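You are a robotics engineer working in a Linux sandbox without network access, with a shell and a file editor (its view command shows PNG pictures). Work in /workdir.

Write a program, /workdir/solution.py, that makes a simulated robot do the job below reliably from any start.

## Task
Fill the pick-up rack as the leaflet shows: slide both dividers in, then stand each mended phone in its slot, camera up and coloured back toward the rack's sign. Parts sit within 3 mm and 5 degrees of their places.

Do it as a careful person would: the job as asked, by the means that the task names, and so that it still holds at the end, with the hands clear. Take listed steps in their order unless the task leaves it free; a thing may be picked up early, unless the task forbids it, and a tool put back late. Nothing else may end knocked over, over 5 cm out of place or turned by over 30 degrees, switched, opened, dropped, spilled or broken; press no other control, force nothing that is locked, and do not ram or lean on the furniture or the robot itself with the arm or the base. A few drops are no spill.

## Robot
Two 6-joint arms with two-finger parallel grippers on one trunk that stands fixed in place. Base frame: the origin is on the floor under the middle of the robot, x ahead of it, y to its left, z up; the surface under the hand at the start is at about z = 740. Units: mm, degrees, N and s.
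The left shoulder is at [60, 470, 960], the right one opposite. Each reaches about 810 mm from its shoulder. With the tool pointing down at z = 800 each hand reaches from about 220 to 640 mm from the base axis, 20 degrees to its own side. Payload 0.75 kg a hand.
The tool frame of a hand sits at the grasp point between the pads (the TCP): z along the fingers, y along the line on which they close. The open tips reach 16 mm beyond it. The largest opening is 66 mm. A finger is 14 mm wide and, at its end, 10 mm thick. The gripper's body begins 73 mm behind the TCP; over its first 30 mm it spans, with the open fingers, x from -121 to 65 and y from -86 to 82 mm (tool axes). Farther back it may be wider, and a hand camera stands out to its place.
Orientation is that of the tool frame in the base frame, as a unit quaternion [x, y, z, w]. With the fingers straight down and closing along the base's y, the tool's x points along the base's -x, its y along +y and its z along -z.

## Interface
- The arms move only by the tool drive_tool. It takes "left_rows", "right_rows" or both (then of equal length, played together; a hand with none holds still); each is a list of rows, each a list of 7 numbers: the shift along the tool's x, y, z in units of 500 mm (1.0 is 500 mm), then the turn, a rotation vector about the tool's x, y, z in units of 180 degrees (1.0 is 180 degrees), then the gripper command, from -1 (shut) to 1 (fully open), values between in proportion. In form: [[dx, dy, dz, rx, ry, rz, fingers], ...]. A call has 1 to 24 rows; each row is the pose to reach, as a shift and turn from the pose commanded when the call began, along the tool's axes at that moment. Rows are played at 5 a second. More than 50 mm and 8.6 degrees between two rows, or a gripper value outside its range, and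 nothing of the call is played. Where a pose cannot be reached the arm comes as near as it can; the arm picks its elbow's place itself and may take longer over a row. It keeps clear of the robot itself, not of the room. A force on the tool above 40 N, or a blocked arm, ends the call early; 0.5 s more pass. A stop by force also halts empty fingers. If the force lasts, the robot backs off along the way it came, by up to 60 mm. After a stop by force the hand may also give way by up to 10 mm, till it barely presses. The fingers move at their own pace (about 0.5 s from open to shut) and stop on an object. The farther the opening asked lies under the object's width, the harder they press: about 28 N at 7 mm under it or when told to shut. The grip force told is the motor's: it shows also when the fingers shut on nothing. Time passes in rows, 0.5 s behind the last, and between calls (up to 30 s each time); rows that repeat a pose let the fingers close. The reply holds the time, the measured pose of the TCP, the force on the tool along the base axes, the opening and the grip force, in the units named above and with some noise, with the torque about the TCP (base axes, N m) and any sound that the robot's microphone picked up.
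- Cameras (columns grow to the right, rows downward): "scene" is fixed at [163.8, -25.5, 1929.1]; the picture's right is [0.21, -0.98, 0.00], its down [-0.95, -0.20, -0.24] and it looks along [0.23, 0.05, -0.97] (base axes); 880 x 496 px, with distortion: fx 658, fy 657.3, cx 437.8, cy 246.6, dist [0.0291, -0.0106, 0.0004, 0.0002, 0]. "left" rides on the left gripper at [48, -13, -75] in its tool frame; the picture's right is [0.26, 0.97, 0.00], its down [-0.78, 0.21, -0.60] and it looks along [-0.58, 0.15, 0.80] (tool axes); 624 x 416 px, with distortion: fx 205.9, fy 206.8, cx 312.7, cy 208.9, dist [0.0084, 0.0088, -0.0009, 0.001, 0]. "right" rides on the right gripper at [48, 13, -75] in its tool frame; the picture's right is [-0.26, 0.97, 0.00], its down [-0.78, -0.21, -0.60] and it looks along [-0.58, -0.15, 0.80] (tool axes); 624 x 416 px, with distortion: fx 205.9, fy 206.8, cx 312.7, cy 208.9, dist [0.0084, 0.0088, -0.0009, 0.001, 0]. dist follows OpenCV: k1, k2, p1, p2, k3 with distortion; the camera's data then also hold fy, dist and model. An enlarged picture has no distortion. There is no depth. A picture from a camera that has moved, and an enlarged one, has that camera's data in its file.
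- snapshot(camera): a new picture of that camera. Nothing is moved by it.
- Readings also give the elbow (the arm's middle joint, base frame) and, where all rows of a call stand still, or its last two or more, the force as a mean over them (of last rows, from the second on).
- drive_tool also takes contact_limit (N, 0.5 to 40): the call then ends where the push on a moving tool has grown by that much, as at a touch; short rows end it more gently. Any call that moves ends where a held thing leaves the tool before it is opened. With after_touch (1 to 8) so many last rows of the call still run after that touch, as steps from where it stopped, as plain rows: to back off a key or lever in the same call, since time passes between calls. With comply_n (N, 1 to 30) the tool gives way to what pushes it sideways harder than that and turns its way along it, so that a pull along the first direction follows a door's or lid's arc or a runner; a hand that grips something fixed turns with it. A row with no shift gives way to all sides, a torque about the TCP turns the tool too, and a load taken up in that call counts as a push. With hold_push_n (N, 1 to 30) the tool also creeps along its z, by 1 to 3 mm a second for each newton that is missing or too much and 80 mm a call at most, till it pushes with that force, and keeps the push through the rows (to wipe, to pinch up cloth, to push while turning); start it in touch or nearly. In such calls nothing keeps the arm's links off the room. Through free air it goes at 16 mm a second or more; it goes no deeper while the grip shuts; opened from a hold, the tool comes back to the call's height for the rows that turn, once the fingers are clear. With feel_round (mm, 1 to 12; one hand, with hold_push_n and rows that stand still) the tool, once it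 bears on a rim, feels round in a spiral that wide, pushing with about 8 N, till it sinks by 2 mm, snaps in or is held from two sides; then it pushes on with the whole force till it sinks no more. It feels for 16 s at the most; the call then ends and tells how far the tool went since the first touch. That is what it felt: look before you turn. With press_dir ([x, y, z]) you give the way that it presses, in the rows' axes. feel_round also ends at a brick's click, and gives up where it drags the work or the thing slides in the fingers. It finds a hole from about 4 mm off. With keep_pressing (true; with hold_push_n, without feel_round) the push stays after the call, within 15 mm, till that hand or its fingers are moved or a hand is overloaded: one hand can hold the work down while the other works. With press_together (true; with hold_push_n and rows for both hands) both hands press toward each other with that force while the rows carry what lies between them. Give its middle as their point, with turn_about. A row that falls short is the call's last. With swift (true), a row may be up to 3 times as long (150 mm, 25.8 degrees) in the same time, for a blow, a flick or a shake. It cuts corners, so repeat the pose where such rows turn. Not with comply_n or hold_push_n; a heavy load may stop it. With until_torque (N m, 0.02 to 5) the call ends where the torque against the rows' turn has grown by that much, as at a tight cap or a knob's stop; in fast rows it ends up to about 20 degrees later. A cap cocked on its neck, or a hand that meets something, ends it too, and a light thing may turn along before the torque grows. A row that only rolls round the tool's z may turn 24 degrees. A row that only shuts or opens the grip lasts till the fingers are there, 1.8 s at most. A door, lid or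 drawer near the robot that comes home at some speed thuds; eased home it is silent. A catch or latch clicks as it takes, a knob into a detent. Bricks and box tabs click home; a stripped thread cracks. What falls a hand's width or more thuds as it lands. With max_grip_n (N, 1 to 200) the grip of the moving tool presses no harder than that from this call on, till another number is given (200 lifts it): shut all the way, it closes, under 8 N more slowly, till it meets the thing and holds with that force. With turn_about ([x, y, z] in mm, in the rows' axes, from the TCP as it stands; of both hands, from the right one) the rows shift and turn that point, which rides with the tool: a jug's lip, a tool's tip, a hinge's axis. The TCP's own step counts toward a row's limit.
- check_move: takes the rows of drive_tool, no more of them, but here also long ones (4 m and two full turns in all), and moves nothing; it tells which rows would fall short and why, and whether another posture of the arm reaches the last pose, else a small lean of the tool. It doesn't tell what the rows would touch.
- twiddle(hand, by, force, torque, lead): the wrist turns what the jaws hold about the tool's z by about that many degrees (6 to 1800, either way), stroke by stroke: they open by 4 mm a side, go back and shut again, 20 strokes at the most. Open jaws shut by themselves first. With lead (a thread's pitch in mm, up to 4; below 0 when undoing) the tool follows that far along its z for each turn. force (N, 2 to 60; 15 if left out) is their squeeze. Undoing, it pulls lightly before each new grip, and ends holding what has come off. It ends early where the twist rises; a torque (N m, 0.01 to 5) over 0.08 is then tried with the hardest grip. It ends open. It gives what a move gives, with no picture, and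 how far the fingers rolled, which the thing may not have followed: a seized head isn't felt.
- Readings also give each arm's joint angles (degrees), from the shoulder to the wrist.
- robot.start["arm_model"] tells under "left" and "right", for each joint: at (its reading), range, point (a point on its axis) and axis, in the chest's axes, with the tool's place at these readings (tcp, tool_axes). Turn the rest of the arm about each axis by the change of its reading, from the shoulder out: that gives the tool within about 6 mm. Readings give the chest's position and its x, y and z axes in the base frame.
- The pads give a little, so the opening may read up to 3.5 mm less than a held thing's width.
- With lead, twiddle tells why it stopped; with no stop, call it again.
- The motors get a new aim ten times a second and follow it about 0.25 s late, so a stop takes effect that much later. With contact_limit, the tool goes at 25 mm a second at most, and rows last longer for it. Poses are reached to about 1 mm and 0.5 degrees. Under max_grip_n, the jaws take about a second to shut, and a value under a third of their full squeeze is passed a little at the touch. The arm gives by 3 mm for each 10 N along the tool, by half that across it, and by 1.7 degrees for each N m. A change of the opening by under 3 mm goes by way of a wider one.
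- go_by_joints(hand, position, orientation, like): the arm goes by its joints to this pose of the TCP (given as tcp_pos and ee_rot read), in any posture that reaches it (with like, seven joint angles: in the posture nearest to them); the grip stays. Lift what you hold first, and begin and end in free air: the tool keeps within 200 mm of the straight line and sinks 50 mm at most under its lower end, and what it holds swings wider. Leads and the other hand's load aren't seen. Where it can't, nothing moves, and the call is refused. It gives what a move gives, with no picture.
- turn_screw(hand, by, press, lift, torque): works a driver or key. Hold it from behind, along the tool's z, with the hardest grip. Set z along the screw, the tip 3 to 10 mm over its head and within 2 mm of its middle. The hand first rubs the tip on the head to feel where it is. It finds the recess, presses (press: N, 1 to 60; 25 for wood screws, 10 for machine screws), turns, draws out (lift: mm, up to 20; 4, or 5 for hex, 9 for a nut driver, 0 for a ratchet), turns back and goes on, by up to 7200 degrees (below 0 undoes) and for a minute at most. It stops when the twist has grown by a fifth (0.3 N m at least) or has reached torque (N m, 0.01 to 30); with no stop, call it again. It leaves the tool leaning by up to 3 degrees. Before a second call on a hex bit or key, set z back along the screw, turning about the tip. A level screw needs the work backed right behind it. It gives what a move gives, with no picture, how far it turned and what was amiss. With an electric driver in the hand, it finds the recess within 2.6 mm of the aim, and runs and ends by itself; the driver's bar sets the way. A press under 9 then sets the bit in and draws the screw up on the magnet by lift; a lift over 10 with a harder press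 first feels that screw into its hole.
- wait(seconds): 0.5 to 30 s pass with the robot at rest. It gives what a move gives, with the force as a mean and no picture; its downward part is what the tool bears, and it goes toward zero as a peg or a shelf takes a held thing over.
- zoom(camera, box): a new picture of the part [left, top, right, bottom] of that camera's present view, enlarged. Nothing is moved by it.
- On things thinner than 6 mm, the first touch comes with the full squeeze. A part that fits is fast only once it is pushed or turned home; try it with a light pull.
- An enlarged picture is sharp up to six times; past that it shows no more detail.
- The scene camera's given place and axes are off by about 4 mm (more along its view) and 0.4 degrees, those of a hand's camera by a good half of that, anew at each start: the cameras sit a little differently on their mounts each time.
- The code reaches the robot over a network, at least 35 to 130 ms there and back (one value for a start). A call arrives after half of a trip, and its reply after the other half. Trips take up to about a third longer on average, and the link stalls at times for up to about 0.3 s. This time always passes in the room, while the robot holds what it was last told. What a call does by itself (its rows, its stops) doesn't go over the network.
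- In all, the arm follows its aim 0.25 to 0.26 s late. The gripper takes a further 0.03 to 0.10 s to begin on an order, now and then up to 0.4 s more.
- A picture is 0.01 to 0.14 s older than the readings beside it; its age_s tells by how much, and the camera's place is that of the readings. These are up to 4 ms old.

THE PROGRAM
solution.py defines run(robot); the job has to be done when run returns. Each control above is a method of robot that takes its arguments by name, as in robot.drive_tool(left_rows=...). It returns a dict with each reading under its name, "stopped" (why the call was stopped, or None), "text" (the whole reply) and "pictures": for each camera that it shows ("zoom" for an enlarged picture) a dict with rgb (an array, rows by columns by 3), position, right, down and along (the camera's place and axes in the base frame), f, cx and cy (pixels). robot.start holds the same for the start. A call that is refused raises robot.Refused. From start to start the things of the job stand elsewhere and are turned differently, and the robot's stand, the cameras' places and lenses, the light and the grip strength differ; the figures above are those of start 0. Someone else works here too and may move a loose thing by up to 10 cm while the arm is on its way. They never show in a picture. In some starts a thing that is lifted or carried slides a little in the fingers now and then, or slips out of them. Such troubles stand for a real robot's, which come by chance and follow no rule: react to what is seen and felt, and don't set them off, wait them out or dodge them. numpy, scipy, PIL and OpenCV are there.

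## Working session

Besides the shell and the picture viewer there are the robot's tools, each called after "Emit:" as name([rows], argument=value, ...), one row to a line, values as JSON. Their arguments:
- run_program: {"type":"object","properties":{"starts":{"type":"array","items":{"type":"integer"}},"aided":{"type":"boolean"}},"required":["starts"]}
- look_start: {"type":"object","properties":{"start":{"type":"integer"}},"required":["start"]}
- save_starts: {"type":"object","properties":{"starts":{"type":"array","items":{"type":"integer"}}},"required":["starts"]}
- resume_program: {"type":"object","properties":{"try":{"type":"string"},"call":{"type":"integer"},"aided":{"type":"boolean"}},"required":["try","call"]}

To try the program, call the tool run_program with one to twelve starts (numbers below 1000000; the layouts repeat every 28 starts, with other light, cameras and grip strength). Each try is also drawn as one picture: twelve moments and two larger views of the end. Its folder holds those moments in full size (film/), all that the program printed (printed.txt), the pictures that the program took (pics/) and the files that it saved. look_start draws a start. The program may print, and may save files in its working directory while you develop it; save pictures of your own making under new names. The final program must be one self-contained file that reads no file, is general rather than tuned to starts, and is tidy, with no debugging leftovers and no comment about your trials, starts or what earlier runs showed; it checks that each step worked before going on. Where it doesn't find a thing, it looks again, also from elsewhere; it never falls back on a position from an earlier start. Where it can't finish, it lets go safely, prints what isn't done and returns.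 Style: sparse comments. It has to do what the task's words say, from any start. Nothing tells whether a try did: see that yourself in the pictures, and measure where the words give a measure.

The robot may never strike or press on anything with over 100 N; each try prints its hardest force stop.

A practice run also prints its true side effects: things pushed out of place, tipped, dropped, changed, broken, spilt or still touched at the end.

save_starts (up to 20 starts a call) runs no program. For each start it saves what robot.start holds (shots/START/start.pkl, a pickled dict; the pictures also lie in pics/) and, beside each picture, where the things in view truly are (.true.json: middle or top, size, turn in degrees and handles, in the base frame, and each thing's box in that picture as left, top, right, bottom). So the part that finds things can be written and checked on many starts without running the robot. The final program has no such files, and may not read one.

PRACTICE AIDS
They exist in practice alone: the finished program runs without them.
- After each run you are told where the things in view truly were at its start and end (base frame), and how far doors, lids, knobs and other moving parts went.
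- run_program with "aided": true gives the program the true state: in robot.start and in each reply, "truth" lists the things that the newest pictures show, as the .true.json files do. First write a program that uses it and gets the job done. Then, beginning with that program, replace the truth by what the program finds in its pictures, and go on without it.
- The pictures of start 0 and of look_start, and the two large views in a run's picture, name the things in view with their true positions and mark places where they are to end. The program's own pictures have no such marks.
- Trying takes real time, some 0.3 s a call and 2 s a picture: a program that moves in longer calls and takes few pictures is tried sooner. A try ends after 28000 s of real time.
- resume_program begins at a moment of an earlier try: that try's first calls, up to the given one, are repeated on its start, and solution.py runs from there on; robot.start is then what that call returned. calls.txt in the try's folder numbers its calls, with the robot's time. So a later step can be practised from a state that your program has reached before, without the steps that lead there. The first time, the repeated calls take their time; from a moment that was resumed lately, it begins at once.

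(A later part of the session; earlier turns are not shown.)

```bash
cd /workdir/dev; cat p3_arm.py p6_control.py
```

```text
# ---------------------------------------------------------------- arm geometry

SIDES = ("left", "right")
SHOULDER = {"left": np.array([60.0, 470, 960]), "right": np.array([60.0, -470, 960])}
MIRROR = {"left": np.array([-1, 1, 1, -1, 1, -1]), "right": np.ones(6)}
UPPER, FORE, HAND, BEND = 305.94, 300.0, 199.7, 11.31


def turns(axis, angles):
    a = np.radians(angles)
    i, j = (axis + 1) % 3, (axis + 2) % 3
    R = np.zeros(np.shape(a) + (3, 3))
    R[..., axis, axis] = 1
    R[..., i, i] = R[..., j, j] = np.cos(a)
    R[..., j, i], R[..., i, j] = np.sin(a), -np.sin(a)
    return R


def links(side, q):
    """Elbow, wrist and tool pose for rows of six joint angles."""
    base = turns(2, q[..., 0])
    elbow = SHOULDER[side] + UPPER * (base @ turns(1, q[..., 1] + BEND))[..., 2]
    fore = base @ turns(1, q[..., 1] + q[..., 2])
    wrist = elbow + FORE * fore[..., 2]
    T = np.zeros(q.shape[:-1] + (4, 4))
    T[..., :3, :3] = fore @ turns(2, q[..., 3]) @ turns(1, q[..., 4]) @ turns(2, q[..., 5])
    T[..., :3, 3] = wrist + HAND * T[..., :3, 2]
    T[..., 3, 3] = 1
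    return elbow, wrist, T


def forward(side, q):
    return links(side, q)[2]


def inverse(side, T):
    """Joint angles with the wrist bent forward; out of reach, the elbow comes out straight."""
    w = T[..., :3, 3] - HAND * T[..., :3, 2] - SHOULDER[side]
    d = np.linalg.norm(w, axis=-1)
    elbow = np.arccos(np.clip((d * d - UPPER ** 2 - FORE ** 2) / (2 * UPPER * FORE), -1, 1))
    lean = np.arccos(w[..., 2] / d) - np.arctan2(FORE * np.sin(elbow), UPPER + FORE * np.cos(elbow))
    swing = np.arctan2(w[..., 1], w[..., 0])
    fore = turns(2, np.degrees(swing)) @ turns(1, np.degrees(lean + elbow))
    M = fore.swapaxes(-1, -2) @ T[..., :3, :3]
    q = [swing, lean, elbow, np.arctan2(M[..., 1, 2], M[..., 0, 2]), np.arccos(np.clip(M[..., 2, 2], -1, 1)),
         np.arctan2(M[..., 2, 1], -M[..., 2, 0])]
    return np.degrees(np.stack(q, -1)) + [0, -BEND, BEND, 0, 0, 0]


LOWEST, HIGHEST = np.array([-120, -95, 24, -168, 14, -169]), np.array([120, 68, 165, 168, 121, 169])
OPEN, PAD_X, TIP = 66.0, 3.5, 16.2
RAILS = [np.array([(x, y, z) for y, xs in ((0, (-38, 33)), (end, (-22, 22))) for x in xs for z in (-100, -73)])
         for end in (-82, 82)]
BODY = [box(33, 66, -29, 29, -97, -69), box(-41, 33, -24, 24, -130, -83), box(-120, -41, -32, 32, -140, -90),
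        box(-38, 38, -42, 42, -165, -130)]
Hand = namedtuple("Hand", "solid fingers body")


@lru_cache(None)
def hand_model(opening):
    levels = (PAD_X - 6, PAD_X + 6, 3.5, TIP), (-27, 27, 28, -46), (-24, 24, 29, -73)
    tips, roots = ([np.array([(level[i], side * (opening / 2 + k * level[2]), level[3])
                              for i in (0, 1) for k in (0, 1) for level in pair]) for side in (-1, 1)]
                   for pair in (levels[:2], levels[1:]))
    body = [lattice(piece, 30) for piece in roots + BODY] + [lattice(piece, (12, 40, 30)) for piece in RAILS]
    return Hand(Solid(tips + roots + RAILS + BODY), np.vstack([lattice(piece, (20, 30, 9)) for piece in tips]),
                np.vstack(body))


def strain(q):
    """How awkward postures are; infinite beyond the joints' ranges."""
    room = np.minimum(q - LOWEST, HIGHEST - q)
    cost = (np.clip(1 - room / [20, 9, 36, 25, 16, 25], 0, 1) ** 2) @ [3, 5, 50, 3, 4, 3]
    return np.where((room >= 0).all(-1), cost, np.inf)


# ---------------------------------------------------------------- moving and looking


class Trouble(Exception):
    """A step did not work."""


class Arm:
    """Joint angles q are as read; poses are true ones, as far as the calibration knows."""

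    def __init__(self, side, start):
        self.side, self.errors = side, np.zeros(9)
        self.take(start)
        self.mount = self.lens = inv(forward(side, self.q)) @ View(start["pictures"][side]).told
        self.aim, self.opening = self.q.copy(), OPEN
        self.load = self.grasp = self.seized = None
        self.drags, self.askew = [6.0], 0
        self.lag = np.array([[0, 0.9, 0, 0, 0.2, 0], [0.15, 1.15, 0.5, 0.25, 0.3, 0.3], [0, 1.4, 0, 0, 0, 0]]).T
        self.doubt = np.array([np.diag([1.0, 0.03, 0.3])] * 6)

    def take(self, reply):
        self.told_angles = list(reply[self.side + "_joint angles"])
        self.q = np.delete(self.told_angles, 2) * MIRROR[self.side]
        self.width, self.upward_force = reply[self.side + "_gripper_width"], reply[self.side + "_wrist_force"][2]

    def stretched(self):
        """With the elbow nearly straight, the joints' friction alone can read as a force that stops a move."""
        return self.q[2] < 56

    def holds(self, grasp):
        return abs(self.width - grasp.width + 0.8) < min(4.5, 0.45 * grasp.width)

    def tool(self, q=None, errors=None):
        errors = self.errors if errors is None else errors
        T = forward(self.side, (self.q if q is None else q) + errors[..., :6])
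        T[..., :3, 3] += errors[..., 6:]
        return T

    def joints(self, T):
        return inverse(self.side, shift(*-self.errors[6:]) @ T) - self.errors[:6]

    def load_pose(self):
        return self.tool() @ inv(self.grasp.G)

    def bones(self, q):
        elbow, wrist, T = links(self.side, q + self.errors[:6])
        chain = np.stack([(SHOULDER[self.side] + elbow) / 2, elbow, wrist, T[..., :3, 3] - 140 * T[..., :3, 2]], -2)
        return chain + self.errors[6:]

    def aims(self, path):
        """Commands that lead each joint by what its friction and sag will hold it back."""
        at, aim, way, out = self.q.copy(), self.aim.copy(), np.zeros(6), []
        for q in path:
            moves = abs(q - at) > 0.09
            way = np.where(moves, np.sign(q - at), way)
            aim = np.where(moves, q - (self.lag * lag_terms(q, way)).sum(1), aim)
            at = np.where(moves, q, at)
            out.append(aim)
        return np.array(out), way

    def at_ease(self, share):
        """A command that holds the arm where it is, without pushing against friction or what it touches."""
        neutral = self.q - (self.lag * lag_terms(self.q, np.zeros(6))).sum(1)
        return neutral + np.clip(self.aim - neutral, -share * self.lag[:, 1], share * self.lag[:, 1])

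    def learn_lag(self, before, way):
        for j, terms in enumerate(lag_terms(self.q, way)):
            self.doubt[j] += np.diag([0.01, 0.002, 0.001]) * (1 + min(abs(self.q - before).max(), 30) / 3)
            surprise = np.clip(self.q[j] - self.aim[j] - terms @ self.lag[j], -1.2, 1.2)
            if way[j] and (abs(self.q[j] - before[j]) > 0.15 or surprise * way[j] < 0):
                gain = self.doubt[j] @ terms / (terms @ self.doubt[j] @ terms + 0.03)
                self.lag[j] += gain * surprise
                self.lag[j, 1] = np.clip(self.lag[j, 1], 0, 2.5)
                self.doubt[j] -= np.outer(gain, terms @ self.doubt[j])


def lag_terms(q, way):
    """For each joint an offset, friction against its way and sag; the last two grow with the shoulder's load."""
    load = np.array([0, np.sin(np.radians(q[1] + BEND)) - 0.6, 0, 0, 0, 0])
    return np.c_[np.ones(6), -way * (1 + 0.35 * load), load]


def row_lengths(side, path):
    """How many rows at full speed each leg of a path of joint angles takes."""
    T = forward(side, path)
    cosine = (np.einsum("nij,nij->n", T[1:, :3, :3], T[:-1, :3, :3]) - 1) / 2
    return np.max([np.linalg.norm(np.diff(T[:, :3, 3], axis=0), axis=1) / 47,
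                   np.degrees(np.arccos(cosine.clip(-1, 1))) / 8.2, abs(np.diff(path, axis=0)).max(1) / 12], 0)


def split_legs(path, extra):
    return np.vstack([path[:1]] + [np.linspace(a, b, int(n) + 2)[1:] for a, b, n in zip(path, path[1:], extra)])


def subdivide(path, step):
    return split_legs(path, abs(np.diff(path, axis=0)).max(1) / step)


class Calibration:
    """Joint zeros, base shifts and the scene camera's mount, fitted to each arm's sightings of one thing."""

    PARTS = {"left": np.arange(9), "right": np.arange(9, 18), "scene": np.arange(18, 24)}
    PRIOR = np.array(([1, 0.5, 0.5, 3, 2, 3, 3, 3, 3] * 2) + [4, 4, 6, 0.4, 0.4, 0.4]) ** -2.0

    def __init__(self, arms):
        self.arms, self.values, self.marks = arms, np.zeros(24), {}
        self.covariance = np.diag(1 / self.PRIOR)

    def camera(self, view, values=None):
        values = self.values[None, self.PARTS[view.camera]] if values is None else values
        if view.camera == "scene":
            return view.told @ np.array([twist(v) for v in values])
        return self.arms[view.camera].tool(view.q, values) @ self.arms[view.camera].lens

    def slopes(self, view, before, after):
        """The twist of before @ camera @ after, and how it changes with the camera's values."""
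        part = self.PARTS[view.camera]
        trials = self.values[part] + np.vstack([0 * part, 0.01 * np.eye(len(part))])
        r = untwist(before @ self.camera(view, trials) @ after)
        return r[0], (r[1:] - r[0]).T / 0.01

    def doubt(self, view):
        """Root of the spread of a camera's pose, in its own frame."""
        J, part = self.slopes(view, inv(view.T), np.eye(4))[1], self.PARTS[view.camera]
        rest = [0.1, 0.01] if view.camera == "scene" else [1.0, 0.4]
        return np.linalg.cholesky(J @ self.covariance[np.ix_(part, part)] @ J.T + np.diag(np.repeat(rest, 3) ** 2))

    def begin(self, arm, thing, view, fit):
        self.values[self.PARTS[arm.side]] = 0
        self.marks[arm.side] = SimpleNamespace(pose=view.T @ fit.M, level=thing.solid is RACK, sightings=[])
        self.add(arm, view, fit)

    def add(self, arm, view, fit):
        mark, far = self.marks[arm.side], view.camera == "scene"
        own = [0.2] * 3 + [0.05] * 3 if mark.level else [0.3] * 3 + ([4, 4, 0.3] if far else [0.7, 1.2, 0.2])
        ray = pose(rot(np.degrees(np.cross([0, 0, 1], unit(fit.M[:3, 3])))))
        seen = [0.5, 0.5, 6 if mark.level else 15, 0.03, 0.03, 0.03] if far else [0.8] * 3 + [0.2] * 3
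        root = spread((inv(fit.M) @ ray, seen), (np.eye(4), own))
        mark.sightings.append((view, fit.M, inv(root @ root.T + 4 * inv(fit.information + 1e-3 * np.eye(6)))))
        self.solve()
        view.T = self.camera(view)[0]

    def solve(self):
        marks = list(self.marks.values())
        for tolerance in 1e4, 300, 40, 20, 20:
            H = np.diag(np.r_[self.PRIOR, np.zeros(6 * len(marks))])
            pull = np.r_[-self.PRIOR * self.values, np.zeros(6 * len(marks))]
            for k, mark in enumerate(marks):
                own = np.arange(24 + 6 * k, 30 + 6 * k)
                if mark.level:
                    H[own[2:5], own[2:5]] += 30
                    pull[own[2:5]] += 30 * untwist(inv(mark.pose) @ levelled(mark.pose))[2:5]
                for view, M, weight in mark.sightings:
                    r, J = self.slopes(view, inv(mark.pose), M)
                    J, index = np.c_[J, -np.eye(6)], np.r_[self.PARTS[view.camera], own]
                    weight = weight / (1 + r @ weight @ r / tolerance)
                    H[np.ix_(index, index)] += J.T @ weight @ J
                    pull[index] -= J.T @ weight @ r
            step = np.linalg.solve(H, pull)
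            self.values += step[:24]
            for mark, d in zip(marks, step[24:].reshape(-1, 6)):
                mark.pose = mark.pose @ twist(d)
        self.covariance = inv(H)[:24, :24]
        for side, arm in self.arms.items():
            arm.errors = self.values[self.PARTS[side]]


class Rig:
    """The robot's arms and cameras."""

    def __init__(self, robot):
        self.robot = robot
        self.arms = {side: Arm(side, robot.start) for side in SIDES}
        self.left, self.right = self.arms.values()
        self.calibration = Calibration(self.arms)
        self.cameras = {name: View(picture) for name, picture in robot.start["pictures"].items()}
        self.gain = np.float32(1)

    def send(self, arm, aims):
        """Plays commands as rows; True if they were stopped."""
        path = np.vstack([arm.aim, aims])
        aims = split_legs(path, row_lengths(arm.side, path) / 1.03)[1:]
        return any(self.play(arm, chunk) for chunk in np.array_split(aims, (len(aims) - 1) // 22 + 1))

    def play(self, arm, aims):
        base = inv(forward(arm.side, arm.aim))
        fingers = float(np.clip(2 * arm.opening / OPEN - 1, -1, 1))
        rows = [[*(untwist(base @ T) / ([500] * 3 + [180] * 3)).tolist(), fingers] for T in forward(arm.side, aims)]
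        try:
            reply = self.robot.drive_tool(**{arm.side + "_rows": rows})
        except self.robot.Refused as refusal:
            raise Trouble(f"a move was refused: {refusal}")
        for each in self.arms.values():
            each.take(reply)
        arm.aim = aims[-1].copy()
        if reply["stopped"]:
            self.anchor(arm)
        if arm.load and not arm.holds(arm.grasp):
            thing, arm.load = arm.load, None
            raise Trouble(f"the {thing.name} has left the {arm.side} hand")
        return reply["stopped"]

    def anchor(self, arm):
        """Rows count from the commanded pose, which a stop changes. This sets it anew, where the arm is."""
        arm.aim = arm.at_ease(0)
        T = forward(arm.side, arm.aim)
        try:
            arm.take(self.robot.go_by_joints(hand=arm.side, position=T[:3, 3].tolist(), like=arm.told_angles,
                                             orientation=Rotation.from_matrix(T[:3, :3]).as_quat().tolist()))
        except self.robot.Refused:
            arm.aim = arm.q.copy()

    def drive(self, arm, path, speed=1.0, free=True):
        """Follows joint angles, easing in and out; True if it was stopped."""
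        before = arm.q.copy()
        fine = subdivide(np.vstack([arm.q, path]), 0.4)
        aims, way = arm.aims(fine[1:])
        done = np.cumsum(row_lengths(arm.side, fine))
        asked = np.cumsum(row_lengths(arm.side, np.vstack([arm.aim, aims])))
        picks, i = [], -1
        while i < len(aims) - 1:
            at, led = (done[i], asked[i]) if picks else (0, 0)
            step = min(speed, 0.35 + 0.8 * at, 0.12 + 0.55 * (done[-1] - at))
            i = max(i + 1, min(np.searchsorted(done, at + step), np.searchsorted(asked, led + 1)) - 1)
            picks.append(i)
        stopped = self.send(arm, aims[picks])
        if free and not stopped:
            arm.learn_lag(before, way)
        return stopped

    def line(self, arm, T, speed=0.5, free=True):
        """A straight move; free says that nothing is touched on the way."""
        for attempt in range(5):
            start = arm.tool()
            count = int(max(np.divide(apart(start, T), (5, 2)))) + 1
            path = arm.joints(np.array([between(start, T, (k + 1) / count) for k in range(count)]))
            if (path < LOWEST - [5, 5, 10, 5, 9, 5]).any() or (path > HIGHEST + [5, 4, 8, 5, 4, 5]).any() or \
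                    abs(np.diff(path, axis=0, prepend=arm.q[None])).max() > 40:
                raise Trouble(f"the {arm.side} arm cannot get there in a straight line")
            if not self.drive(arm, path, speed, free):
                break
            if attempt == 4 or not arm.stretched():
                raise Trouble(f"the {arm.side} hand has met something")
        if free and start[2, 3] - T[2, 3] > 8:
            arm.drags = arm.drags[-5:] + [arm.upward_force]

    def settle(self, arm, T, miss, run_up=None, speed=0.4, free=True, tries=6):
        """Goes to a pose till miss() is under 1. Friction is most alike if it comes from run_up each time."""
        for attempt in range(tries):
            if miss() < 1 + 0.12 * attempt:
                return True
            if run_up is not None and attempt in (2, 4):
                self.line(arm, run_up, speed, free)
            self.line(arm, T, speed, free)
        return miss() < 2

    def grip(self, arm, opening, ease=False):
        if opening != arm.opening:
            arm.opening = opening
            for _ in range(3):
                if not self.send(arm, np.array([arm.at_ease(0.3) if ease else arm.aim] * 2)):
                    break

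    def zoom(self, camera, points, margin=12):
        """An enlarged picture of these points."""
        full, arm = self.cameras[camera], self.arms.get(camera)
        if arm:
            full.T = arm.tool() @ arm.mount
        u = np.clip(full.project(points), 0, full.size)
        middle = (u.max(0) + u.min(0)) / 2
        half = np.maximum((u.max(0) - u.min(0)) / 2 + margin, full.size / 12)
        corners = np.r_[np.maximum(middle - half, 0), np.minimum(middle + half, full.size)]
        picture = self.robot.zoom(camera=camera, box=[int(c) for c in corners])["pictures"]["zoom"]
        view = View(picture, np.float32(1) if arm else self.gain)
        view.camera = camera
        if arm:
            view.q = arm.q
            view.blockers = [(fingers_solid(arm.width, 0.6), inv(arm.lens))]
        view.T = self.calibration.camera(view)[0]
        return view
```

```bash
cd /workdir/dev; cat p4_vision.py p5_scene.py
```

```text
# ---------------------------------------------------------------- fitting solids to pictures

DRAWS, SCATTER = np.random.default_rng(0).normal(size=(2500, 6)), np.random.default_rng(0).random((1500, 2))


def tone(rgb):
    """Two colour differences and the brightness, all logarithmic."""
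    r, g, b = np.moveaxis(np.log(np.asarray(rgb, np.float32) + 12), -1, 0)
    return np.stack([(r - g) * 0.707, (r + g - 2 * b) * 0.408, (r + g + b) / 3], -1)


def unlike(tones, reference, shade=0.45):
    """How far tones lie from a reference tone. On strong colours hue counts most and shade least."""
    strength = np.hypot(*reference[:2])
    light = (tones[..., 2] - reference[2]) / (0.35 + 0.9 * strength)
    light = np.maximum(light, -shade * light)
    if strength < 0.13:
        return np.sqrt((((tones - reference)[..., :2] / 0.1) ** 2).sum(-1) + light ** 2)
    a, b = reference[:2] / strength
    along = np.maximum(tones[..., 0] * a + tones[..., 1] * b, 0)
    hue = (tones[..., 1] * a - tones[..., 0] * b) / (0.045 + 0.16 * along)
    return np.sqrt(hue ** 2 + (np.log((along + 0.06) / (strength + 0.06)) / 0.5) ** 2 + light ** 2)


class View:
    """A picture without distortion. Poses called M are in the camera's frame."""

    def __init__(self, picture, gain=np.float32(1)):
        self.f, self.c = picture["f"], np.array([picture["cx"], picture["cy"]])
        U, _, V = np.linalg.svd(np.c_[picture["right"], picture["down"], picture["along"]])
        self.told = self.T = pose(U @ V, picture["position"])
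        self.image = np.minimum(picture["rgb"].astype(np.float32) * gain, 255 * gain.min())
        self.size = np.array(self.image.shape[1::-1])
        self.blockers, self.camera, self.q = [], None, None

    def project(self, points):
        return self.pixels(apply(inv(self.T), points))

    def pixels(self, P):
        return self.c + self.f * P[..., :2] / np.maximum(P[..., 2:], 1e-3)

    def rays(self, u):
        return np.concatenate([(u - self.c) / self.f, np.ones(u.shape[:-1] + (1,))], -1)

    def inside(self, u, margin):
        return ((u >= margin) & (u <= self.size - 1 - margin)).all(-1)

    def sample(self, u, image=None):
        u = u.astype(np.float32)
        return cv2.remap(self.image if image is None else image, u[..., 0], u[..., 1], cv2.INTER_LINEAR,
                         borderMode=cv2.BORDER_REPLICATE)

    def hidden(self, P):
        out = np.zeros(P.shape[:-1], bool)
        for solid, M in self.blockers:
            out |= hit(solid, M, P)[0] < 1
        return out

    def edge_points(self, solid, M, spacing):
        """Visible points on edges: on the solid, in the picture, their normals there, and which are outline."""
        E = solid.edges
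        facing = ((E[:, 2:4] * (inv(M)[:3, 3] - E[:, :1])).sum(-1) > 0) & ~mirrors(solid, M, E[:, 2:4])
        rim = facing.sum(1) == 1
        shown = rim | (facing.all(1) & ((E[:, 2] * E[:, 3]).sum(1) < 0.8))
        inner = np.where(rim[:, None], -np.where(facing[:, :1], E[:, 3], E[:, 2]), unit(E[:, 4] - E[:, 0]))[shown]
        E, rim = E[shown], rim[shown]
        length = np.linalg.norm(self.pixels(apply(M, E[:, 0])) - self.pixels(apply(M, E[:, 1])), axis=1)
        ends = np.r_[0, np.cumsum(np.clip(length / spacing, 1e-3, 80))]
        at = np.arange(0.5, ends[-1])
        i = np.searchsorted(ends, at) - 1
        X = E[i, 0] + ((at - ends[i]) / np.diff(ends)[i])[:, None] * (E[i, 1] - E[i, 0])
        P = apply(M, X)
        u = self.pixels(P)
        keep = (P[:, 2] > 20) & self.inside(u, 4) & ~self.hidden(P)
        if len(solid.pieces) > 1:
            keep &= hit(solid, M, P)[0] > 1 - 0.6 / np.linalg.norm(P, axis=1)
        along = unit(self.pixels(apply(M, X + 0.1 * unit(E[i, 1] - E[i, 0]))) - u)
        n = np.c_[-along[:, 1], along[:, 0]]
        inward = self.pixels(apply(M, X + 0.1 * inner[i])) - u
        n[(n * inward).sum(1) > 0] *= -1
        return X[keep], u[keep], n[keep], rim[i][keep]

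    def profiles(self, u, n, offsets, blur):
        image = cv2.GaussianBlur(self.image, (0, 0), blur)
        line = u[:, None] + offsets[..., None] * n[:, None]
        side = np.c_[n[:, 1], -n[:, 0]][:, None]
        return sum(self.sample(line + k * side, image) for k in (-2, 0, 2)) / 3

    def slopes(self, M, X, n):
        """Pixels that edge points move along their normals, for each mm and degree of the solid."""
        P = apply(M, X)
        z = P[:, 2:]
        g = self.f * np.c_[n / z, -(n * P[:, :2]).sum(1, keepdims=True) / z ** 2] @ M[:3, :3]
        return np.c_[g, np.radians(np.cross(X, g))]

    def colour_of(self, solid, M):
        """Taken from the faces that are seen most squarely, since gloss pales the others."""
        corners = np.clip(self.pixels(apply(M, solid.points)), 0, self.size - 1)
        u = corners.min(0) + np.ptp(corners, axis=0) * SCATTER
        depth, square, _ = facing(solid, M, self.rays(u))
        u, depth, square = u[square > 0], depth[square > 0], square[square > 0]
        shown = ~self.hidden(self.rays(u) * depth[:, None])
        if shown.sum() < 5:
            return np.zeros(3)
        return np.median(self.sample(u[None, shown & (square >= min(0.5, np.sort(square[shown])[-5] * 0.8))])[0], 0)


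def mirrors(solid, M, normals):
    """A phone's screen seen at a slant shows only its surroundings."""
    return (normals[..., 2] < -0.99) & (solid is PHONE and not shows_screen(M))


def shows_screen(M):
    return unit(inv(M)[:3, 3])[2] < -0.6


def hit(solid, M, rays):
    back = inv(M)
    depth, face = solid.cast(back[:3, 3], rays.reshape(-1, 3) @ back[:3, :3].T)
    return depth.reshape(rays.shape[:-1]), face.reshape(rays.shape[:-1])


def facing(solid, M, rays):
    """Where rays meet a solid, the cosine of their slant (0 on a phone's screen, -1 for a miss) and the normals."""
    depth, face = hit(solid, M, rays)
    normal = solid.planes[face, :3] @ M[:3, :3].T
    square = -(normal * unit(rays)).sum(-1) * ((solid.planes[face, 2] > -0.99) | (solid is not PHONE))
    return depth, np.where(face < 0, -1, square), normal


class Edges:
    """Points on a solid's edges, with a score for each offset at which the edge might truly lie."""

    def __init__(self, view, X, u, n, rim, scores, step):
        self.view, self.X, self.u, self.n, self.rim, self.scores = view, X, u, n, rim, scores
        self.step, self.reach = step * np.ones((len(X), 1)), scores.shape[1] // 2

    def search(self, M, root):
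        """The best pose out of many drawn from the spread root."""
        J = self.view.slopes(M, self.X, self.n) @ root / self.step
        rows = np.arange(len(J))
        centre, spread = np.zeros(6), np.eye(6) * 1.2
        for _ in range(6):
            blur = np.clip(0.15 * np.sqrt(((J @ spread) ** 2).sum(1).mean()), 0.7, 3)
            scores = np.pad(gaussian_filter1d(self.scores.clip(0) ** 2, blur, axis=1) * blur, ((0, 0), (1, 1)))
            trial = centre + DRAWS @ spread.T
            at = np.clip(np.rint(trial @ J.T).astype(int) + self.reach + 1, 0, scores.shape[1] - 1)
            best = trial[np.argsort(0.001 * (trial ** 2).sum(1) - scores[rows, at].mean(1))[:40]]
            centre, spread = best[:10].mean(0), np.linalg.cholesky(np.cov(best.T) * 1.5 + 1e-4 * np.eye(6))
        return M @ twist(root @ best[0])

    def settle(self, M, guess, root, wide):
        """Least squares on the pose and on how much blur swells the outline."""
        a, b, c = self.scores[:, :-2], self.scores[:, 1:-1], self.scores[:, 2:]
        weight = np.where((b > a) & (b >= c) & (b > 0.25), b, 0) ** 3
        place = np.arange(1 - self.reach, self.reach) + np.clip((a - c) / np.minimum(a - 2 * b + c, -1e-6), -1, 1) / 2
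        prior, swell = block_diag(inv(root @ root.T), 2.0), 0.0
        for sigma in np.geomspace(wide, 0.8, 8):
            now = ((self.view.pixels(apply(M, self.X)) - self.u) * self.n).sum(1) + swell * self.rim
            error = place * self.step - now[:, None]
            w = weight * np.exp(-0.5 * (error / (sigma * self.step)) ** 2)
            total = w.sum(1)
            self.found = total / (total + 0.05)
            J = np.c_[self.view.slopes(M, self.X, self.n), self.rim]
            trust = self.found / (2 * self.step[:, 0]) ** 2
            H = J.T @ (J * trust[:, None])
            pull = J.T @ (trust * (w * error).sum(1) / (total + 1e-9)) - prior @ np.r_[untwist(inv(guess) @ M), swell]
            step = np.linalg.solve(H + prior, pull)
            M, swell = M @ twist(step[:6]), swell + step[6]
        self.information = H[:6, :6] - np.outer(H[6, :6], H[6, :6]) / (H + prior)[6, 6]
        return M

    def result(self, M):
        weights = 1 / self.step[:, 0]
        return Fit(M, np.average(self.found, weights=weights), self.information, weights.sum())


def outline_edges(view, solid, M, colour, step, reach):
    X, u, n, rim = view.edge_points(solid, M, 6)
    if rim.sum() < 12:
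        return None
    beside = view.rays(u[:, None] + np.array([-2.5, 2.5])[:, None] * step * n[:, None])
    _, square, normal = facing(solid, M, beside)
    keep = rim | ((square >= 0).all(1) & (len(solid.pieces) == 1))
    X, u, n, rim, square = X[keep], u[keep], n[keep], rim[keep], np.where(rim, square[:, 0], square.min(1))[keep]
    more_lit = np.diff(normal[keep] @ view.T[2, :3])
    steps = np.maximum(step, 0.4 * view.f / apply(M, X)[:, 2:])
    real = view.profiles(u, n, np.arange(-reach - 3, reach + 4) * steps, 0.6 * step)
    far = unlike(tone(real), tone(colour))
    within, beyond = (far[:, :-6] + far[:, 1:-5]) / 2, (far[:, 5:-1] + far[:, 6:]) / 2
    against_light = np.clip(-2 * more_lit * np.sign((real[:, 4:-2] - real[:, 2:-4]).sum(2)), 0, 1)
    fitting = np.where(rim[:, None],
                       0.7 + 0.7 * (beyond - within) / (beyond + within + 0.3) - 0.15 * np.clip(within - 1.5, 0, 3),
                       0.9 - 0.25 * np.clip(np.maximum(within, beyond) - 1.5, 0, 3))
    if solid is PHONE:
        fitting += (0.8 - fitting) * np.clip(2.25 - 5 * abs(square[:, None]), 0, 1)
    fitting -= 0.35 * against_light * ~rim[:, None]
    change = np.linalg.norm(real[:, 4:-2] - real[:, 2:-4], axis=2)
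    level = real[:, 3:-3].mean(2).min(1, keepdims=True) * 0.05 + 4
    peak = change / maximum_filter1d(change + 1e-3, 5, axis=1)
    scores = peak * change / (change + level) * gaussian_filter1d(fitting.clip(0.2, 1), 1.0, axis=1)
    return Edges(view, X, u, n, rim, scores, steps)


def face_shades(solid):
    normal, offset = solid.planes[:, :3], -solid.planes[:, 3]
    outer = ((abs(normal[:, 0]) > 0.99) & (offset > 128)) | ((abs(normal[:, 1]) > 0.99) & (offset > 57))
    _, first, kind = np.unique(np.c_[np.round(normal * 2.4) + 0.0, outer], axis=0, return_index=True,
                               return_inverse=True)
    up = normal[first, 2]
    return kind.ravel(), np.where(up > 0.85, 1, np.where(up > 0.2, 0.88, np.where(outer[first], 0.66, 0.48)))


RACK_KIND, RACK_SHADE = face_shades(RACK)


def rack_edges(view, M, step, reach, learn):
    """The rack's edges lie close together, so whole rendered profiles are matched."""
    X, u, n, _ = view.edge_points(RACK, M, 7)
    half, none = 4, len(RACK_SHADE)
    rays = view.rays(u[:, None] + np.arange(-3 * half - 1, 3 * half + 2)[:, None] / 3 * step * n[:, None])
    depth, face = hit(RACK, M, rays)
    keep = ~view.hidden(rays[:, ::13] * np.minimum(depth[:, ::13, None], 2000)).any(1)
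    if keep.sum() < 20:
        return None
    X, u, n, face = X[keep], u[keep], n[keep], face[keep]
    kind = np.where(face < 0, none, RACK_KIND[face])
    real = view.profiles(u, n, np.arange(-half - reach, half + reach + 1) * step, 0.55 * step)
    middle, coarse = real[:, reach:reach + 2 * half + 1], kind[:, 1::3]
    colours = np.r_[RACK_SHADE, 0][:, None] ** [1, 1, 1.6] * np.percentile(middle[coarse < none], 80, axis=0)
    for k in range(none * learn):
        pure = (kind[:, :-2:3] == k) & (coarse == k) & (kind[:, 2::3] == k)
        if pure.sum() > 15:
            colours[k] = np.median(middle[pure], 0)
    light = (middle.sum(2) * (coarse < none)).sum(1) / (colours[coarse].sum((1, 2)) + 1)
    model = colours[kind] * (light.clip(0.3, 1.3)[:, None, None] if learn else 1)
    behind = np.where(coarse[:, :1] == none, real[:, 0], real[:, -1])
    model = np.where((kind == none)[..., None], behind[:, None], model)
    model = np.diff(gaussian_filter1d(model, 2.4, axis=1, mode="nearest")[:, 1::3], axis=1)
    model *= np.hanning(2 * half + 4)[2:-2, None] ** 0.5
    windows = np.lib.stride_tricks.sliding_window_view(np.diff(real, axis=1), 2 * half, axis=1)
    size = np.sqrt((model ** 2).sum((1, 2)))[:, None]
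    scores = np.einsum("nsck,nkc->ns", windows, model) / (size + 3)
    scores /= np.sqrt((windows ** 2).sum((2, 3)) + (0.6 * size) ** 2 + 16)
    keep = size[:, 0] > 7
    if keep.sum() < 20:
        return None
    return Edges(view, X[keep], u[keep], n[keep], np.zeros(keep.sum()), scores[keep], step)


Fit = namedtuple("Fit", "M quality information points", defaults=[0.0, np.zeros((6, 6)), 0])


def spread(*parts):
    """Root of the sum of spreads, each given as (frame within the solid's frame, six deviations or a root)."""
    total = np.zeros((6, 6))
    for T, deviations in parts:
        R = T[:3, :3]
        A = np.block([[R, np.radians(np.cross(T[:3, 3], R.T).T)], [np.zeros((3, 3)), R]])
        A = A @ (np.diag(deviations) if np.ndim(deviations) == 1 else deviations)
        total += A @ A.T
    return np.linalg.cholesky(total)


def fit_outline(view, solid, guess, root, colour):
    X, _, n, _ = view.edge_points(solid, guess, 12)
    span = 2.8 * np.sqrt(((view.slopes(guess, X, n) @ root) ** 2).sum(1).max(initial=0))
    first = np.clip(span / 25, 1.5, 3)
    M = guess
    for step, reach in (first, int(np.clip(span / first, 6, 35))), (1.5, 7), (1, 5), (1, 3):
        edges = outline_edges(view, solid, M, colour, step, reach)
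        if edges is None:
            return Fit(guess)
        if M is guess:
            M = edges.settle(edges.search(M, root), guess, root, 1.5)
        else:
            M = edges.settle(M, guess, root, reach / 2)
        colour = view.colour_of(solid, M) if solid is PHONE else colour
    return edges.result(M)


def turn_onto_rack(view, M, widest, rolls):
    """Turns the camera so that the rack's edges meet those in the picture best."""
    _, u, n, _ = view.edge_points(RACK, M, 9)
    if len(u) < 20:
        return M
    face = hit(RACK, M, view.rays(u[:, None] + np.array([-4, 4])[:, None] * n[:, None]))[1]
    contrast = np.diff(np.where(face < 0, 0.3, RACK_SHADE[RACK_KIND[face]]))[:, 0]
    grey = np.log(cv2.GaussianBlur(view.image[..., 0], (0, 0), 2.5) + 20)
    slope = np.dstack([cv2.Sobel(grey, cv2.CV_32F, 1, 0), cv2.Sobel(grey, cv2.CV_32F, 0, 1)]) / 8
    slope /= np.linalg.norm(slope, axis=2, keepdims=True) + 0.015
    rays = view.rays(u)
    axis = unit(rays.mean(0))
    across = unit(np.cross([0, 1, 0], axis))
    axes = np.array([across, np.cross(axis, across)])
    steps = np.arange(-widest, widest, max(np.degrees(3 / view.f), widest / 30))
    grid = np.stack(np.meshgrid(steps, steps), -1).reshape(-1, 2)
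    best = -np.inf, np.eye(3)
    for roll in np.arange(-int(rolls / 1.5), int(rolls / 1.5) + 1) * 1.5:
        P = rays @ rot(axis * roll).T
        moves = np.array([view.pixels(P @ rot(a).T) - view.pixels(P @ rot(-a).T) for a in axes]) / 2
        U = view.pixels(P).astype(np.float32) + np.tensordot(grid, moves, 1).astype(np.float32)
        score = (np.einsum("gnk,nk->gn", view.sample(U, slope), n.astype(np.float32)) * view.inside(U, 0)) @ contrast
        if score.max() > best[0]:
            best = score.max(), rot(grid[score.argmax()] @ axes) @ rot(axis * roll)
    return pose(best[1]) @ M


def fit_rack(view, guess, root):
    widest = min(np.degrees(2.5 * np.linalg.norm(root[:3]) / np.linalg.norm(guess[:3, 3])), 9)
    M = guess
    if widest > 2.5 or view.camera == "scene":
        M = turn_onto_rack(view, guess, widest, max(widest, 2 * np.linalg.norm(root[5])))
    for step, reach in (2.5, 6), (1.6, 5), (1, 5), (1, 3):
        edges = rack_edges(view, M, step, reach, step < 2)
        if edges is None:
            return Fit(guess)
        M = edges.settle(M, guess, root, reach * 0.6)
    return edges.result(M)


# ---------------------------------------------------------------- searching the table

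AREA = box(200, 830, -640, 640, TABLE, TABLE)
CELL, LEVEL = 2.5, TABLE + 15


class TopView:
    """A picture laid flat on the table; rows run along x and columns along y."""

    def __init__(self, view):
        self.view, self.corner = view, AREA[0, :2]
        cells = np.indices(((AREA[-1] - AREA[0])[:2] / CELL).astype(int)).transpose(1, 2, 0)
        self.points = np.dstack([self.corner + cells * CELL, np.full(cells.shape[:2], LEVEL)])
        P = apply(inv(view.T), self.points)
        u = view.pixels(P)
        self.seen = view.inside(u, 0) & (P[..., 2] > 0) & ~view.hidden(P)
        self.image = view.sample(u, cv2.GaussianBlur(view.image, (0, 0), 0.6))
        self.tones = tone(self.image)

    def white_balance(self):
        """The gains that give the table its usual colour."""
        green = self.seen & (self.tones[..., 0] < -0.08) & (abs(self.tones[..., 1]) < 0.35)
        return (COLOURS["table"] / np.median(self.image[green], 0)).astype(np.float32)

    def likeness(self, *names):
        far = np.min([unlike(self.tones, tone(COLOURS[name]), 1.2 if name == "white" else 0.45) for name in names], 0)
        return np.where(self.seen, 1 / (1 + (far / 0.9) ** 2), 0)

    def cells(self, points):
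        eye = self.view.T[:3, 3]
        flat = eye + (points - eye) * ((LEVEL - eye[2]) / (points[..., 2:] - eye[2]))
        return (flat[..., :2] - self.corner) / CELL

    def shape(self, points, size=None, origin=(0, 0)):
        hull = cv2.convexHull(np.rint((self.cells(points) - origin)[:, ::-1] * 16).astype(np.int32))
        mask = np.zeros(size or self.seen.shape, np.uint8)
        return cv2.fillConvexPoly(mask, hull, 255, cv2.LINE_AA, 4).astype(np.float32) / 255

    def match(self, likeness, points, stances, count, near=None):
        """Poses at which the outline of these points is filled with a colour that its surroundings lack."""
        middle = np.array([480.0, -150.0]) if near is None else near
        centre, low = (middle - self.corner) / CELL, np.zeros(2, int)
        reach = int(abs(self.cells(apply(shift(*middle) @ np.array(stances), points)) - centre).max()) + 5
        if near is not None:
            low = np.maximum(centre - reach - 10, 0).astype(int)
            likeness = likeness[low[0]:low[0] + 2 * reach + 20, low[1]:low[1] + 2 * reach + 20]
        size = [next_fast_len(n + reach, True) for n in likeness.shape]
        spectrum = rfft2(np.float32(likeness), size)
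        scores = []
        for stance in stances:
            inner = self.shape(apply(shift(*middle) @ stance, points), (2 * reach + 1,) * 2, centre - reach)
            ring = cv2.dilate(inner, cv2.getStructuringElement(cv2.MORPH_ELLIPSE, (7, 7))) - inner
            kernel = rfft2((inner / inner.sum() - ring / ring.sum())[::-1, ::-1], size)
            scores.append(irfft2(spectrum * kernel, size)[reach:, reach:][:likeness.shape[0], :likeness.shape[1]])
        best, which = np.max(scores, 0), np.argmax(scores, 0)
        if near is not None:
            best[np.hypot(*(np.indices(best.shape).T + low - centre).T) > 8] = -1
        found = []
        for _ in range(count):
            at = np.unravel_index(best.argmax(), best.shape)
            found.append((best[at], shift(*(self.corner + (low + at) * CELL)) @ stances[which[at]]))
            outline = self.shape(apply(found[-1][1], points), best.shape, low)
            best[cv2.dilate(outline, np.ones((13, 13))) > 0] = -1
        return found


def stances(height, step, span=360, R=np.eye(3)):
    return [pose(rz(yaw) @ R, (0, 0, height)) for yaw in np.arange(0, span, step)]


def face_of(view, M):
    """The face that a phone shows, at two pixels to the mm, with its y down the rows."""
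    y, x = np.mgrid[-60:60.1:0.5, -27:27.1:0.5]
    P = apply(M, np.dstack([x, y, np.full(x.shape, 3.9 * np.sign(inv(M)[2, 3]))]))
    u = view.pixels(P)
    return view.sample(u), view.inside(u, 0) & ~view.hidden(P)


def camera_end(view, M):
    """Above zero where the lenses and the flash lie at the +y end."""
    face, seen = face_of(view, M)
    seen &= unit(inv(M)[:3, 3])[2] > 0.3
    grey = cv2.GaussianBlur(np.log(face.mean(2) + 25), (0, 0), 1.0)
    marks = np.clip(abs(grey - cv2.GaussianBlur(grey, (0, 0), 5)) - 0.02, 0, 0.25) * seen
    return np.log((marks[-90:-8, 8:66].mean() + 0.001) / (marks[8:90, -66:-8].mean() + 0.001))


def plainness(view, M):
    """Near 1 on the smooth middle of a phone, near 0 on print."""
    grey = np.log(face_of(view, M)[0][80:160, 14:-14].mean(2) + 25)
    return 1 / (1 + (np.mean(abs(cv2.GaussianBlur(grey, (0, 0), 2) - cv2.GaussianBlur(grey, (0, 0), 8))) / 0.02) ** 2)
```

View /workdir/start0/pics/000_scene.png

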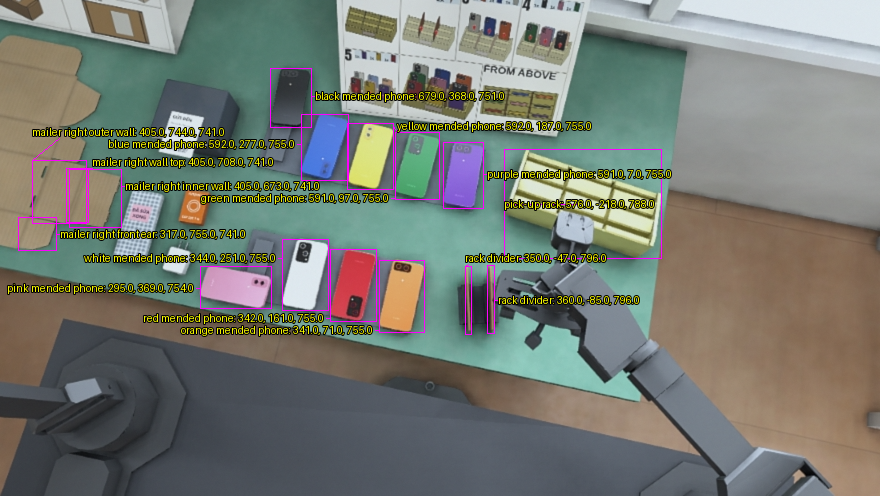

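```bash
cd /workdir/dev; cat dbg.py v.sh fake.py t17.py; ls /workdir /workdir/runs 2>/dev/null | head -60
```

```text
# ================================================================ development only
import pickle, time, sys, traceback
np.set_printoptions(suppress=True, linewidth=200, precision=1)
DBG = SimpleNamespace(truth={}, log=[], n=0, calls=0, robot=None, t0=time.time(), last=None, save=True, job=None, rest={}, held=lambda: [a.load.colour + ' mended phone' for a in (DBG.job.arms if DBG.job else []) if a.load])
def _truth(thing, T=None):
    T = thing.pose if T is None else T
    if thing.solid is RACK: t = DBG.truth.get('pick-up rack'); z = 740
    elif thing.solid is PHONE: t = DBG.truth.get(thing.colour + ' mended phone'); z = t and t[0]['centre'][2]
    else: t = DBG.truth.get('rack divider')
    if not t or T is None: return ''
    mid = apply(T, [0, 0, 48.5 if thing.solid is RACK else 52 if thing.solid is DIVIDER else 0])
    t = min(t, key=lambda a: np.linalg.norm(mid - a['centre']))
    return 'err %s yaw %.1f (tilt %.0f/%.0f)' % (mid - t['centre'], wrap(heading(T) - t['yaw']), np.degrees(np.arccos(min(1, abs(T[2, 2])))), t['tilt'])
class Spy:
    def __init__(s, r): s.r = r; s.start = r.start; s.Refused = r.Refused; s.take(r.start)
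    def take(s, reply):
        new = {}
        for t in reply.get('truth') or []: new.setdefault(t['name'], []).append(t)
        for k, v in new.items():
            old = DBG.rest.setdefault(k, v)
            if k != 'rack divider' and 'mailer' not in k and k not in DBG.held() and np.linalg.norm(np.subtract(old[0]['centre'], v[0]['centre'])) + abs(wrap(old[0]['yaw'] - v[0]['yaw'])) * (v[0]['tilt'] < 45) > 3.5:
                print('  MOVED c%d' % DBG.calls, k, old[0]['centre'], old[0]['yaw'], '->', v[0]['centre'], v[0]['yaw'], 'tilt', v[0]['tilt']); DBG.rest[k] = v
            elif k in DBG.held(): DBG.rest[k] = v
        DBG.truth.update(new)
        if 'right_tcp_pos' in reply: DBG.last = reply
        return reply
    def __getattr__(s, name):
        def call(**k):
            DBG.calls += 1
            r = s.take(getattr(s.r, name)(**k))
            if r.get('stopped'): print('  STOPPED', DBG.calls, r['stopped'])
            if name == 'drive_tool':
                DBG.log.append(dict(call=DBG.calls, args=k, reply={a: b for a, b in r.items() if a != 'pictures'}))
                if 'ound' in r['text'] or 'short' in r['text']: print('  TEXT', DBG.calls, [l for l in r['text'].split('\n') if 'ound' in l or 'short' in l])
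            return r
        return call
def _draw(view, items, name):
    im = np.ascontiguousarray(np.clip(view.image[:, :, ::-1], 0, 255).astype(np.uint8))
    for solid, M, col in items:
        for p in view.edge_points(solid, M, 6)[1]: cv2.circle(im, tuple((p * 8).astype(int).tolist()), 7, col, -1, cv2.LINE_AA, 3)
    cv2.imwrite(name, im, [cv2.IMWRITE_JPEG_QUALITY, 88])
def _wrapfit(f, rack):
    def g(view, *a):
        fit = f(view, *a); solid, guess = (RACK, a[0]) if rack else a[:2]
        DBG.n += 1
        DBG.fit = 'f%03d' % DBG.n
        if DBG.save:
            _draw(view, [(solid, guess, (255, 0, 0)), (solid, fit.M, (0, 0, 255))], 'f%03d_c%03d.jpg' % (DBG.n, DBG.calls))
        kind = 'R' if rack else 'P' if solid is PHONE else 'D' if solid is DIVIDER else solid.corners
        DBG.log.append(dict(call=DBG.calls, n=DBG.n, kind=kind, args=a if rack else a[1:], fit=tuple(fit), T=view.T, told=view.told, q=view.q, camera=view.camera,
                            gain=view.gain, f=view.f, c=view.c, blockers=[('R' if s is RACK else s.corners, M) for s, M in view.blockers]))
        return fit
    return g
fit_outline, fit_rack = _wrapfit(fit_outline, False), _wrapfit(fit_rack, True)
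_vi = View.__init__
def _vinit(s, picture, gain=np.float32(1)): _vi(s, picture, gain); s.gain = gain
View.__init__ = _vinit
_fit = Bench.fit
def _bfit(s, thing, view, T, root):
    fit = _fit(s, thing, view, T, root)
    x = ' plain %.2f end %.2f' % (plainness(view, fit.M), camera_end(view, fit.M)) if thing.solid is PHONE and thing.seat is None and thing not in [a.load for a in s.rig.arms.values()] else ''
    col = '' if thing.solid is RACK else ' col %.1f' % unlike(tone(view.colour_of(thing.solid, fit.M)), tone(COLOURS[thing.colour]))
    print('  %s c%d %s %s q %.2f%s%s d %s %s' % (DBG.fit, DBG.calls, view.camera, thing.name, fit.quality, col, x, untwist(inv(T) @ view.T @ fit.M), _truth(thing, view.T @ fit.M)))
    return fit
Bench.fit = _bfit
def _trace(cls, name, after=None):
    f = getattr(cls, name)
    def g(s, *a, **k):
        c = DBG.calls
        if not after: print(' >', name, c, 't', DBG.last['t'], *[getattr(x, 'name', getattr(x, 'side', '')) for x in a])
        r = f(s, *a, **k)
        if after: after(s, c, r, *a, **k)
        return r
    setattr(cls, name, g)
def _line(s, c, r, arm, T, *a, **k):
    print('    line c%d' % DBG.calls, arm.side, 'off', untwist(inv(T) @ arm.tool()), 'F', np.array(DBG.last[arm.side + '_wrist_force']), 'w', arm.width, *([] if not (arm.load and arm.grasp.final and DBG.job) else ['foot', DBG.job.foot_error(arm.load, DBG.job.over(arm.load, (0, 0, 0))).mean(0)]))
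def _go(s, c, r, arm, T, *a, **k):
    print('    go c%d-%d' % (c, DBG.calls), arm.side, 'at', T[:3, 3], 'q', arm.q.round(), 'off', untwist(inv(T) @ arm.tool()), 'w', arm.width)
def _grip(s, c, r, arm, o, **k): print('    grip c%d' % DBG.calls, arm.side, o, 'w', arm.width, DBG.last[arm.side + '_grip_force'])
_trace(Rig, 'line', _line); _trace(Rig, 'grip', _grip)
if 'Job' in globals():
    _trace(Job, 'go', _go)
    _ji = Job.__init__
    def _jinit(s, r): _ji(s, r); DBG.job = s
    Job.__init__ = _jinit
    def _check(s, c, r, thing, view):
        x = ''
        T = DBG.truth.get('pick-up rack'); t = DBG.truth.get('rack divider' if thing.solid is DIVIDER else thing.colour + ' mended phone')
        if T and t:
            R = pose(rz(T[0]['yaw']), [*T[0]['centre'][:2], 740]); want = apply(thing.place, [0, 0, 52 * (thing.solid is DIVIDER)])
            t = min(t, key=lambda a: np.linalg.norm(apply(inv(R), a['centre']) - want)); x = 'TRUE %s tilt %s' % (apply(inv(R), t['centre']) - want, t['tilt'])
        mid = [0, 0, 52 * (thing.solid is DIVIDER)]
        print('  CHECK' if r else '  UNSEEN', thing.name, apply(thing.seat, mid) - apply(thing.place, mid), '%.1f mm %.1f deg' % thing.error(), x)
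    _trace(Job, 'check', _check)
    def _co(s, c, r, arm, thing, grasp, look): print('  HOLD', arm.side, 'wide' if grasp.width > 20 else 'flat', 'final' if grasp.final else '', 'tip', apply(arm.grasp.G, [PAD_X, 0, TIP]), 'dir', arm.grasp.G[:3, 2] * 10, 'q', arm.q.round())
    _trace(Job, 'close_on', _co)
    for _n in 'calibrate put_back pick hand_over insert seat straighten search recover review show'.split():
        if hasattr(Job, _n): _trace(Job, _n)
_run = run if 'run' in globals() else None
def run(robot):
    out = sys.stdout; sys.stdout = open('dbg.txt', 'w', 1)
    try: (experiment if 'experiment' in globals() else _run)(Spy(robot))
    except Exception: traceback.print_exc(file=sys.stdout)
    finally:
        sys.stdout.close(); sys.stdout = out
        print(''.join([l for l in open('dbg.txt') if not l.startswith(' ')][-14:]), end='')
        print('calls', DBG.calls, 'real', round(time.time() - DBG.t0), 'sim', DBG.last['t'])
        pickle.dump(DBG.log, open('log.pkl', 'wb'))
# compact trace: v.sh run from to
grep -v ' scene ' /workdir/runs/$1/dbg.txt | sed -e 's/  */ /g' -e 's/\[ /[/g' -e 's/ \]/]/g' -e 's/\. / /g' -e 's/\.\]/]/g' | awk -v a=$2 -v b=$3 '{ if (match($0, / c[0-9]+/)) c = substr($0, RSTART+2, RLENGTH-2)+0; if (c >= a && c <= b) print }' | cut -c1-${4:-170}
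"""Kinematic stand-in: perfect arms, perfect looks."""
from dv import *
import S, json, glob, pickle
def truth(s):
    T={}
    for f in sorted(glob.glob(f'/workdir/shots/{s}/pics/*.true.json')):
        for t in json.load(open(f))['things']: T[t['name'],tuple(t.get('centre',()))]=t
    return list(T.values())
class Fake:
    class Refused(Exception): pass
    def __init__(s,n):
        s.start=pickle.load(open(f'/workdir/shots/{n}/start.pkl','rb')); s.state={k:v for k,v in s.start.items() if k!='pictures'}; s.state['stopped']=None; s.rows=0; s.calls=0
        s.T={h:pose(Rotation.from_quat(s.start[h+'_ee_rot']).as_matrix(),s.start[h+'_tcp_pos']) for h in SIDES}
    def drive_tool(s,**k):
        for h in SIDES:
            rows=k.get(h+'_rows')
            if rows:
                R=np.array(rows)[:,:6]*([500]*3+[180]*3); P=[np.eye(4)]+[twist(r) for r in R]
                assert len(rows)<=24
                for a,b in zip(P,P[1:]):
                    d=apart(a,b); assert d[0]<50 and d[1]<8.6,d
                s.T[h]=s.T[h]@P[-1]; s.rows+=len(rows); s.calls+=1
                s.state[h+'_tcp_pos']=s.T[h][:3,3]; s.state[h+'_ee_rot']=Rotation.from_matrix(s.T[h][:3,:3]).as_quat()
                s.state[h+'_joint angles']=np.insert(inverse(h,s.T[h])*MIRROR[h],2,0)
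                s.state[h+'_gripper_width']=max((rows[-1][6]+1)*33,s.held.get(h,0) if rows[-1][6]<-0.9 else 0)
        return s.state
    held={}
def make(n,rng=None):
    r=Fake(n); j=Job(r); b=j.bench; tr=truth(n)
    for a in j.arms: a.lag[:]=0; a.learn_lag=lambda *x:None
    b.rack.expect(truth_rack(tr))
    for t in b.phones:
        try: P,tilt=truth_phone(tr,t.colour)
        except IndexError: continue
        if tilt>1:
            e=[x for x in tr if x['name']==t.colour+' mended phone'][0]; dz=e['foot_top_z'][1]-e['foot_top_z'][0]-8
            P=P@pose(rx(tilt) if abs(dz-125*np.sin(np.radians(tilt)))<abs(dz-59*np.sin(np.radians(tilt))) else ry(tilt))
        t.expect(P)
    D=[pose(rz(t['yaw']),[*t['centre'][:2],744]) for t in tr if t['name']=='rack divider']
    for t,T,x in zip(b.dividers,D,(-GROOVE_X,GROOVE_X)): t.expect(T); t.place=shift(x,0,GROOVE_FLOOR)
    v=View(r.start['pictures']['scene']); v.image*=TopView(v).white_balance(); top=TopView(v)
    b.survey_table(top); b.survey_printer(top)
    j.look=lambda *a,**k:(None,SimpleNamespace(M=None)); S.camera_end=lambda *a:2; j.inspect_load=lambda *a,**k:None; j.go_beside=lambda t:None; b.note=lambda *a:None; j.view_divider=lambda t:None; j.review=lambda t:(j.go_in_front(0),setattr(t,"seat",t.place),setattr(t,"checked",True),t.expect(b.rack.pose@t.place))
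    co=j.close_on
    def close_on(arm,thing,grasp,look): r.held[arm.side]=grasp.width; co(arm,thing,grasp,look)
    j.close_on=close_on
    return j,r
from fake import *
import sys,builtins
S.print=lambda *a,**k:None
for n in map(int,sys.argv[1:]):
    j,r=make(n); t0=time.time(); out=[]
    for a in j.arms: j.park(a,860)
    ho=j.hand_over; cnt=[0]
    def h(*a): cnt[0]+=1; return ho(*a)
    j.hand_over=h
    for t in [t for g in [j.bench.dividers]+j.bench.rows for t in sorted(g,key=j.reach,reverse=True)]:
        if t.pose is None: out.append('?'); continue
        cnt[0]=0
        try: j.place(t); out.append(str(cnt[0])+'E'*(j.right.grasp.width>20))
        except Trouble as e:
            import traceback; fr=traceback.extract_tb(e.__traceback__)
            out.append('[%s: %s @%s]'%(t.name,e,'>'.join(f.name for f in fr[1:] if f.name not in('h',))))
            for a in j.arms: a.load=None; a.q=a.aim=a.joints(PARK[a.side]); r.T[a.side]=PARK[a.side]; r.state[a.side+'_joint angles']=np.insert(a.q*MIRROR[a.side],2,0); r.state[a.side+'_tcp_pos']=PARK[a.side][:3,3]; r.state[a.side+'_ee_rot']=Rotation.from_matrix(PARK[a.side][:3,:3]).as_quat()
            t.expect(j.rack.pose@t.place); t.seat=t.place
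    print(n,' '.join(out),'rows',r.rows,'calls',r.calls,'cpu',round(time.time()-t0),flush=True)
/workdir:
dev
pics
runs
shots
solution.py
start0

/workdir/runs:
002_start0
003_start0
004_start0
005_start0
005_start2
005_start3
005_start4
006_start10
006_start11
006_start13
006_start5
006_start7
006_start8
007_start0
007_start7
008_start11
009_start11
010_start11
010_start2
011_start11
012_start11
013_start11
014_start1
014_start5
015_start1
015_start10
015_start5
016_start1
016_start10
016_start5
016_start9
017_start0
017_start1
017_start10
017_start2
017_start5
017_start9
018_start0
018_start1
018_start10
018_start11
018_start12
018_start13
018_start2
018_start3
018_start4
018_start6
018_start7
018_start8
```

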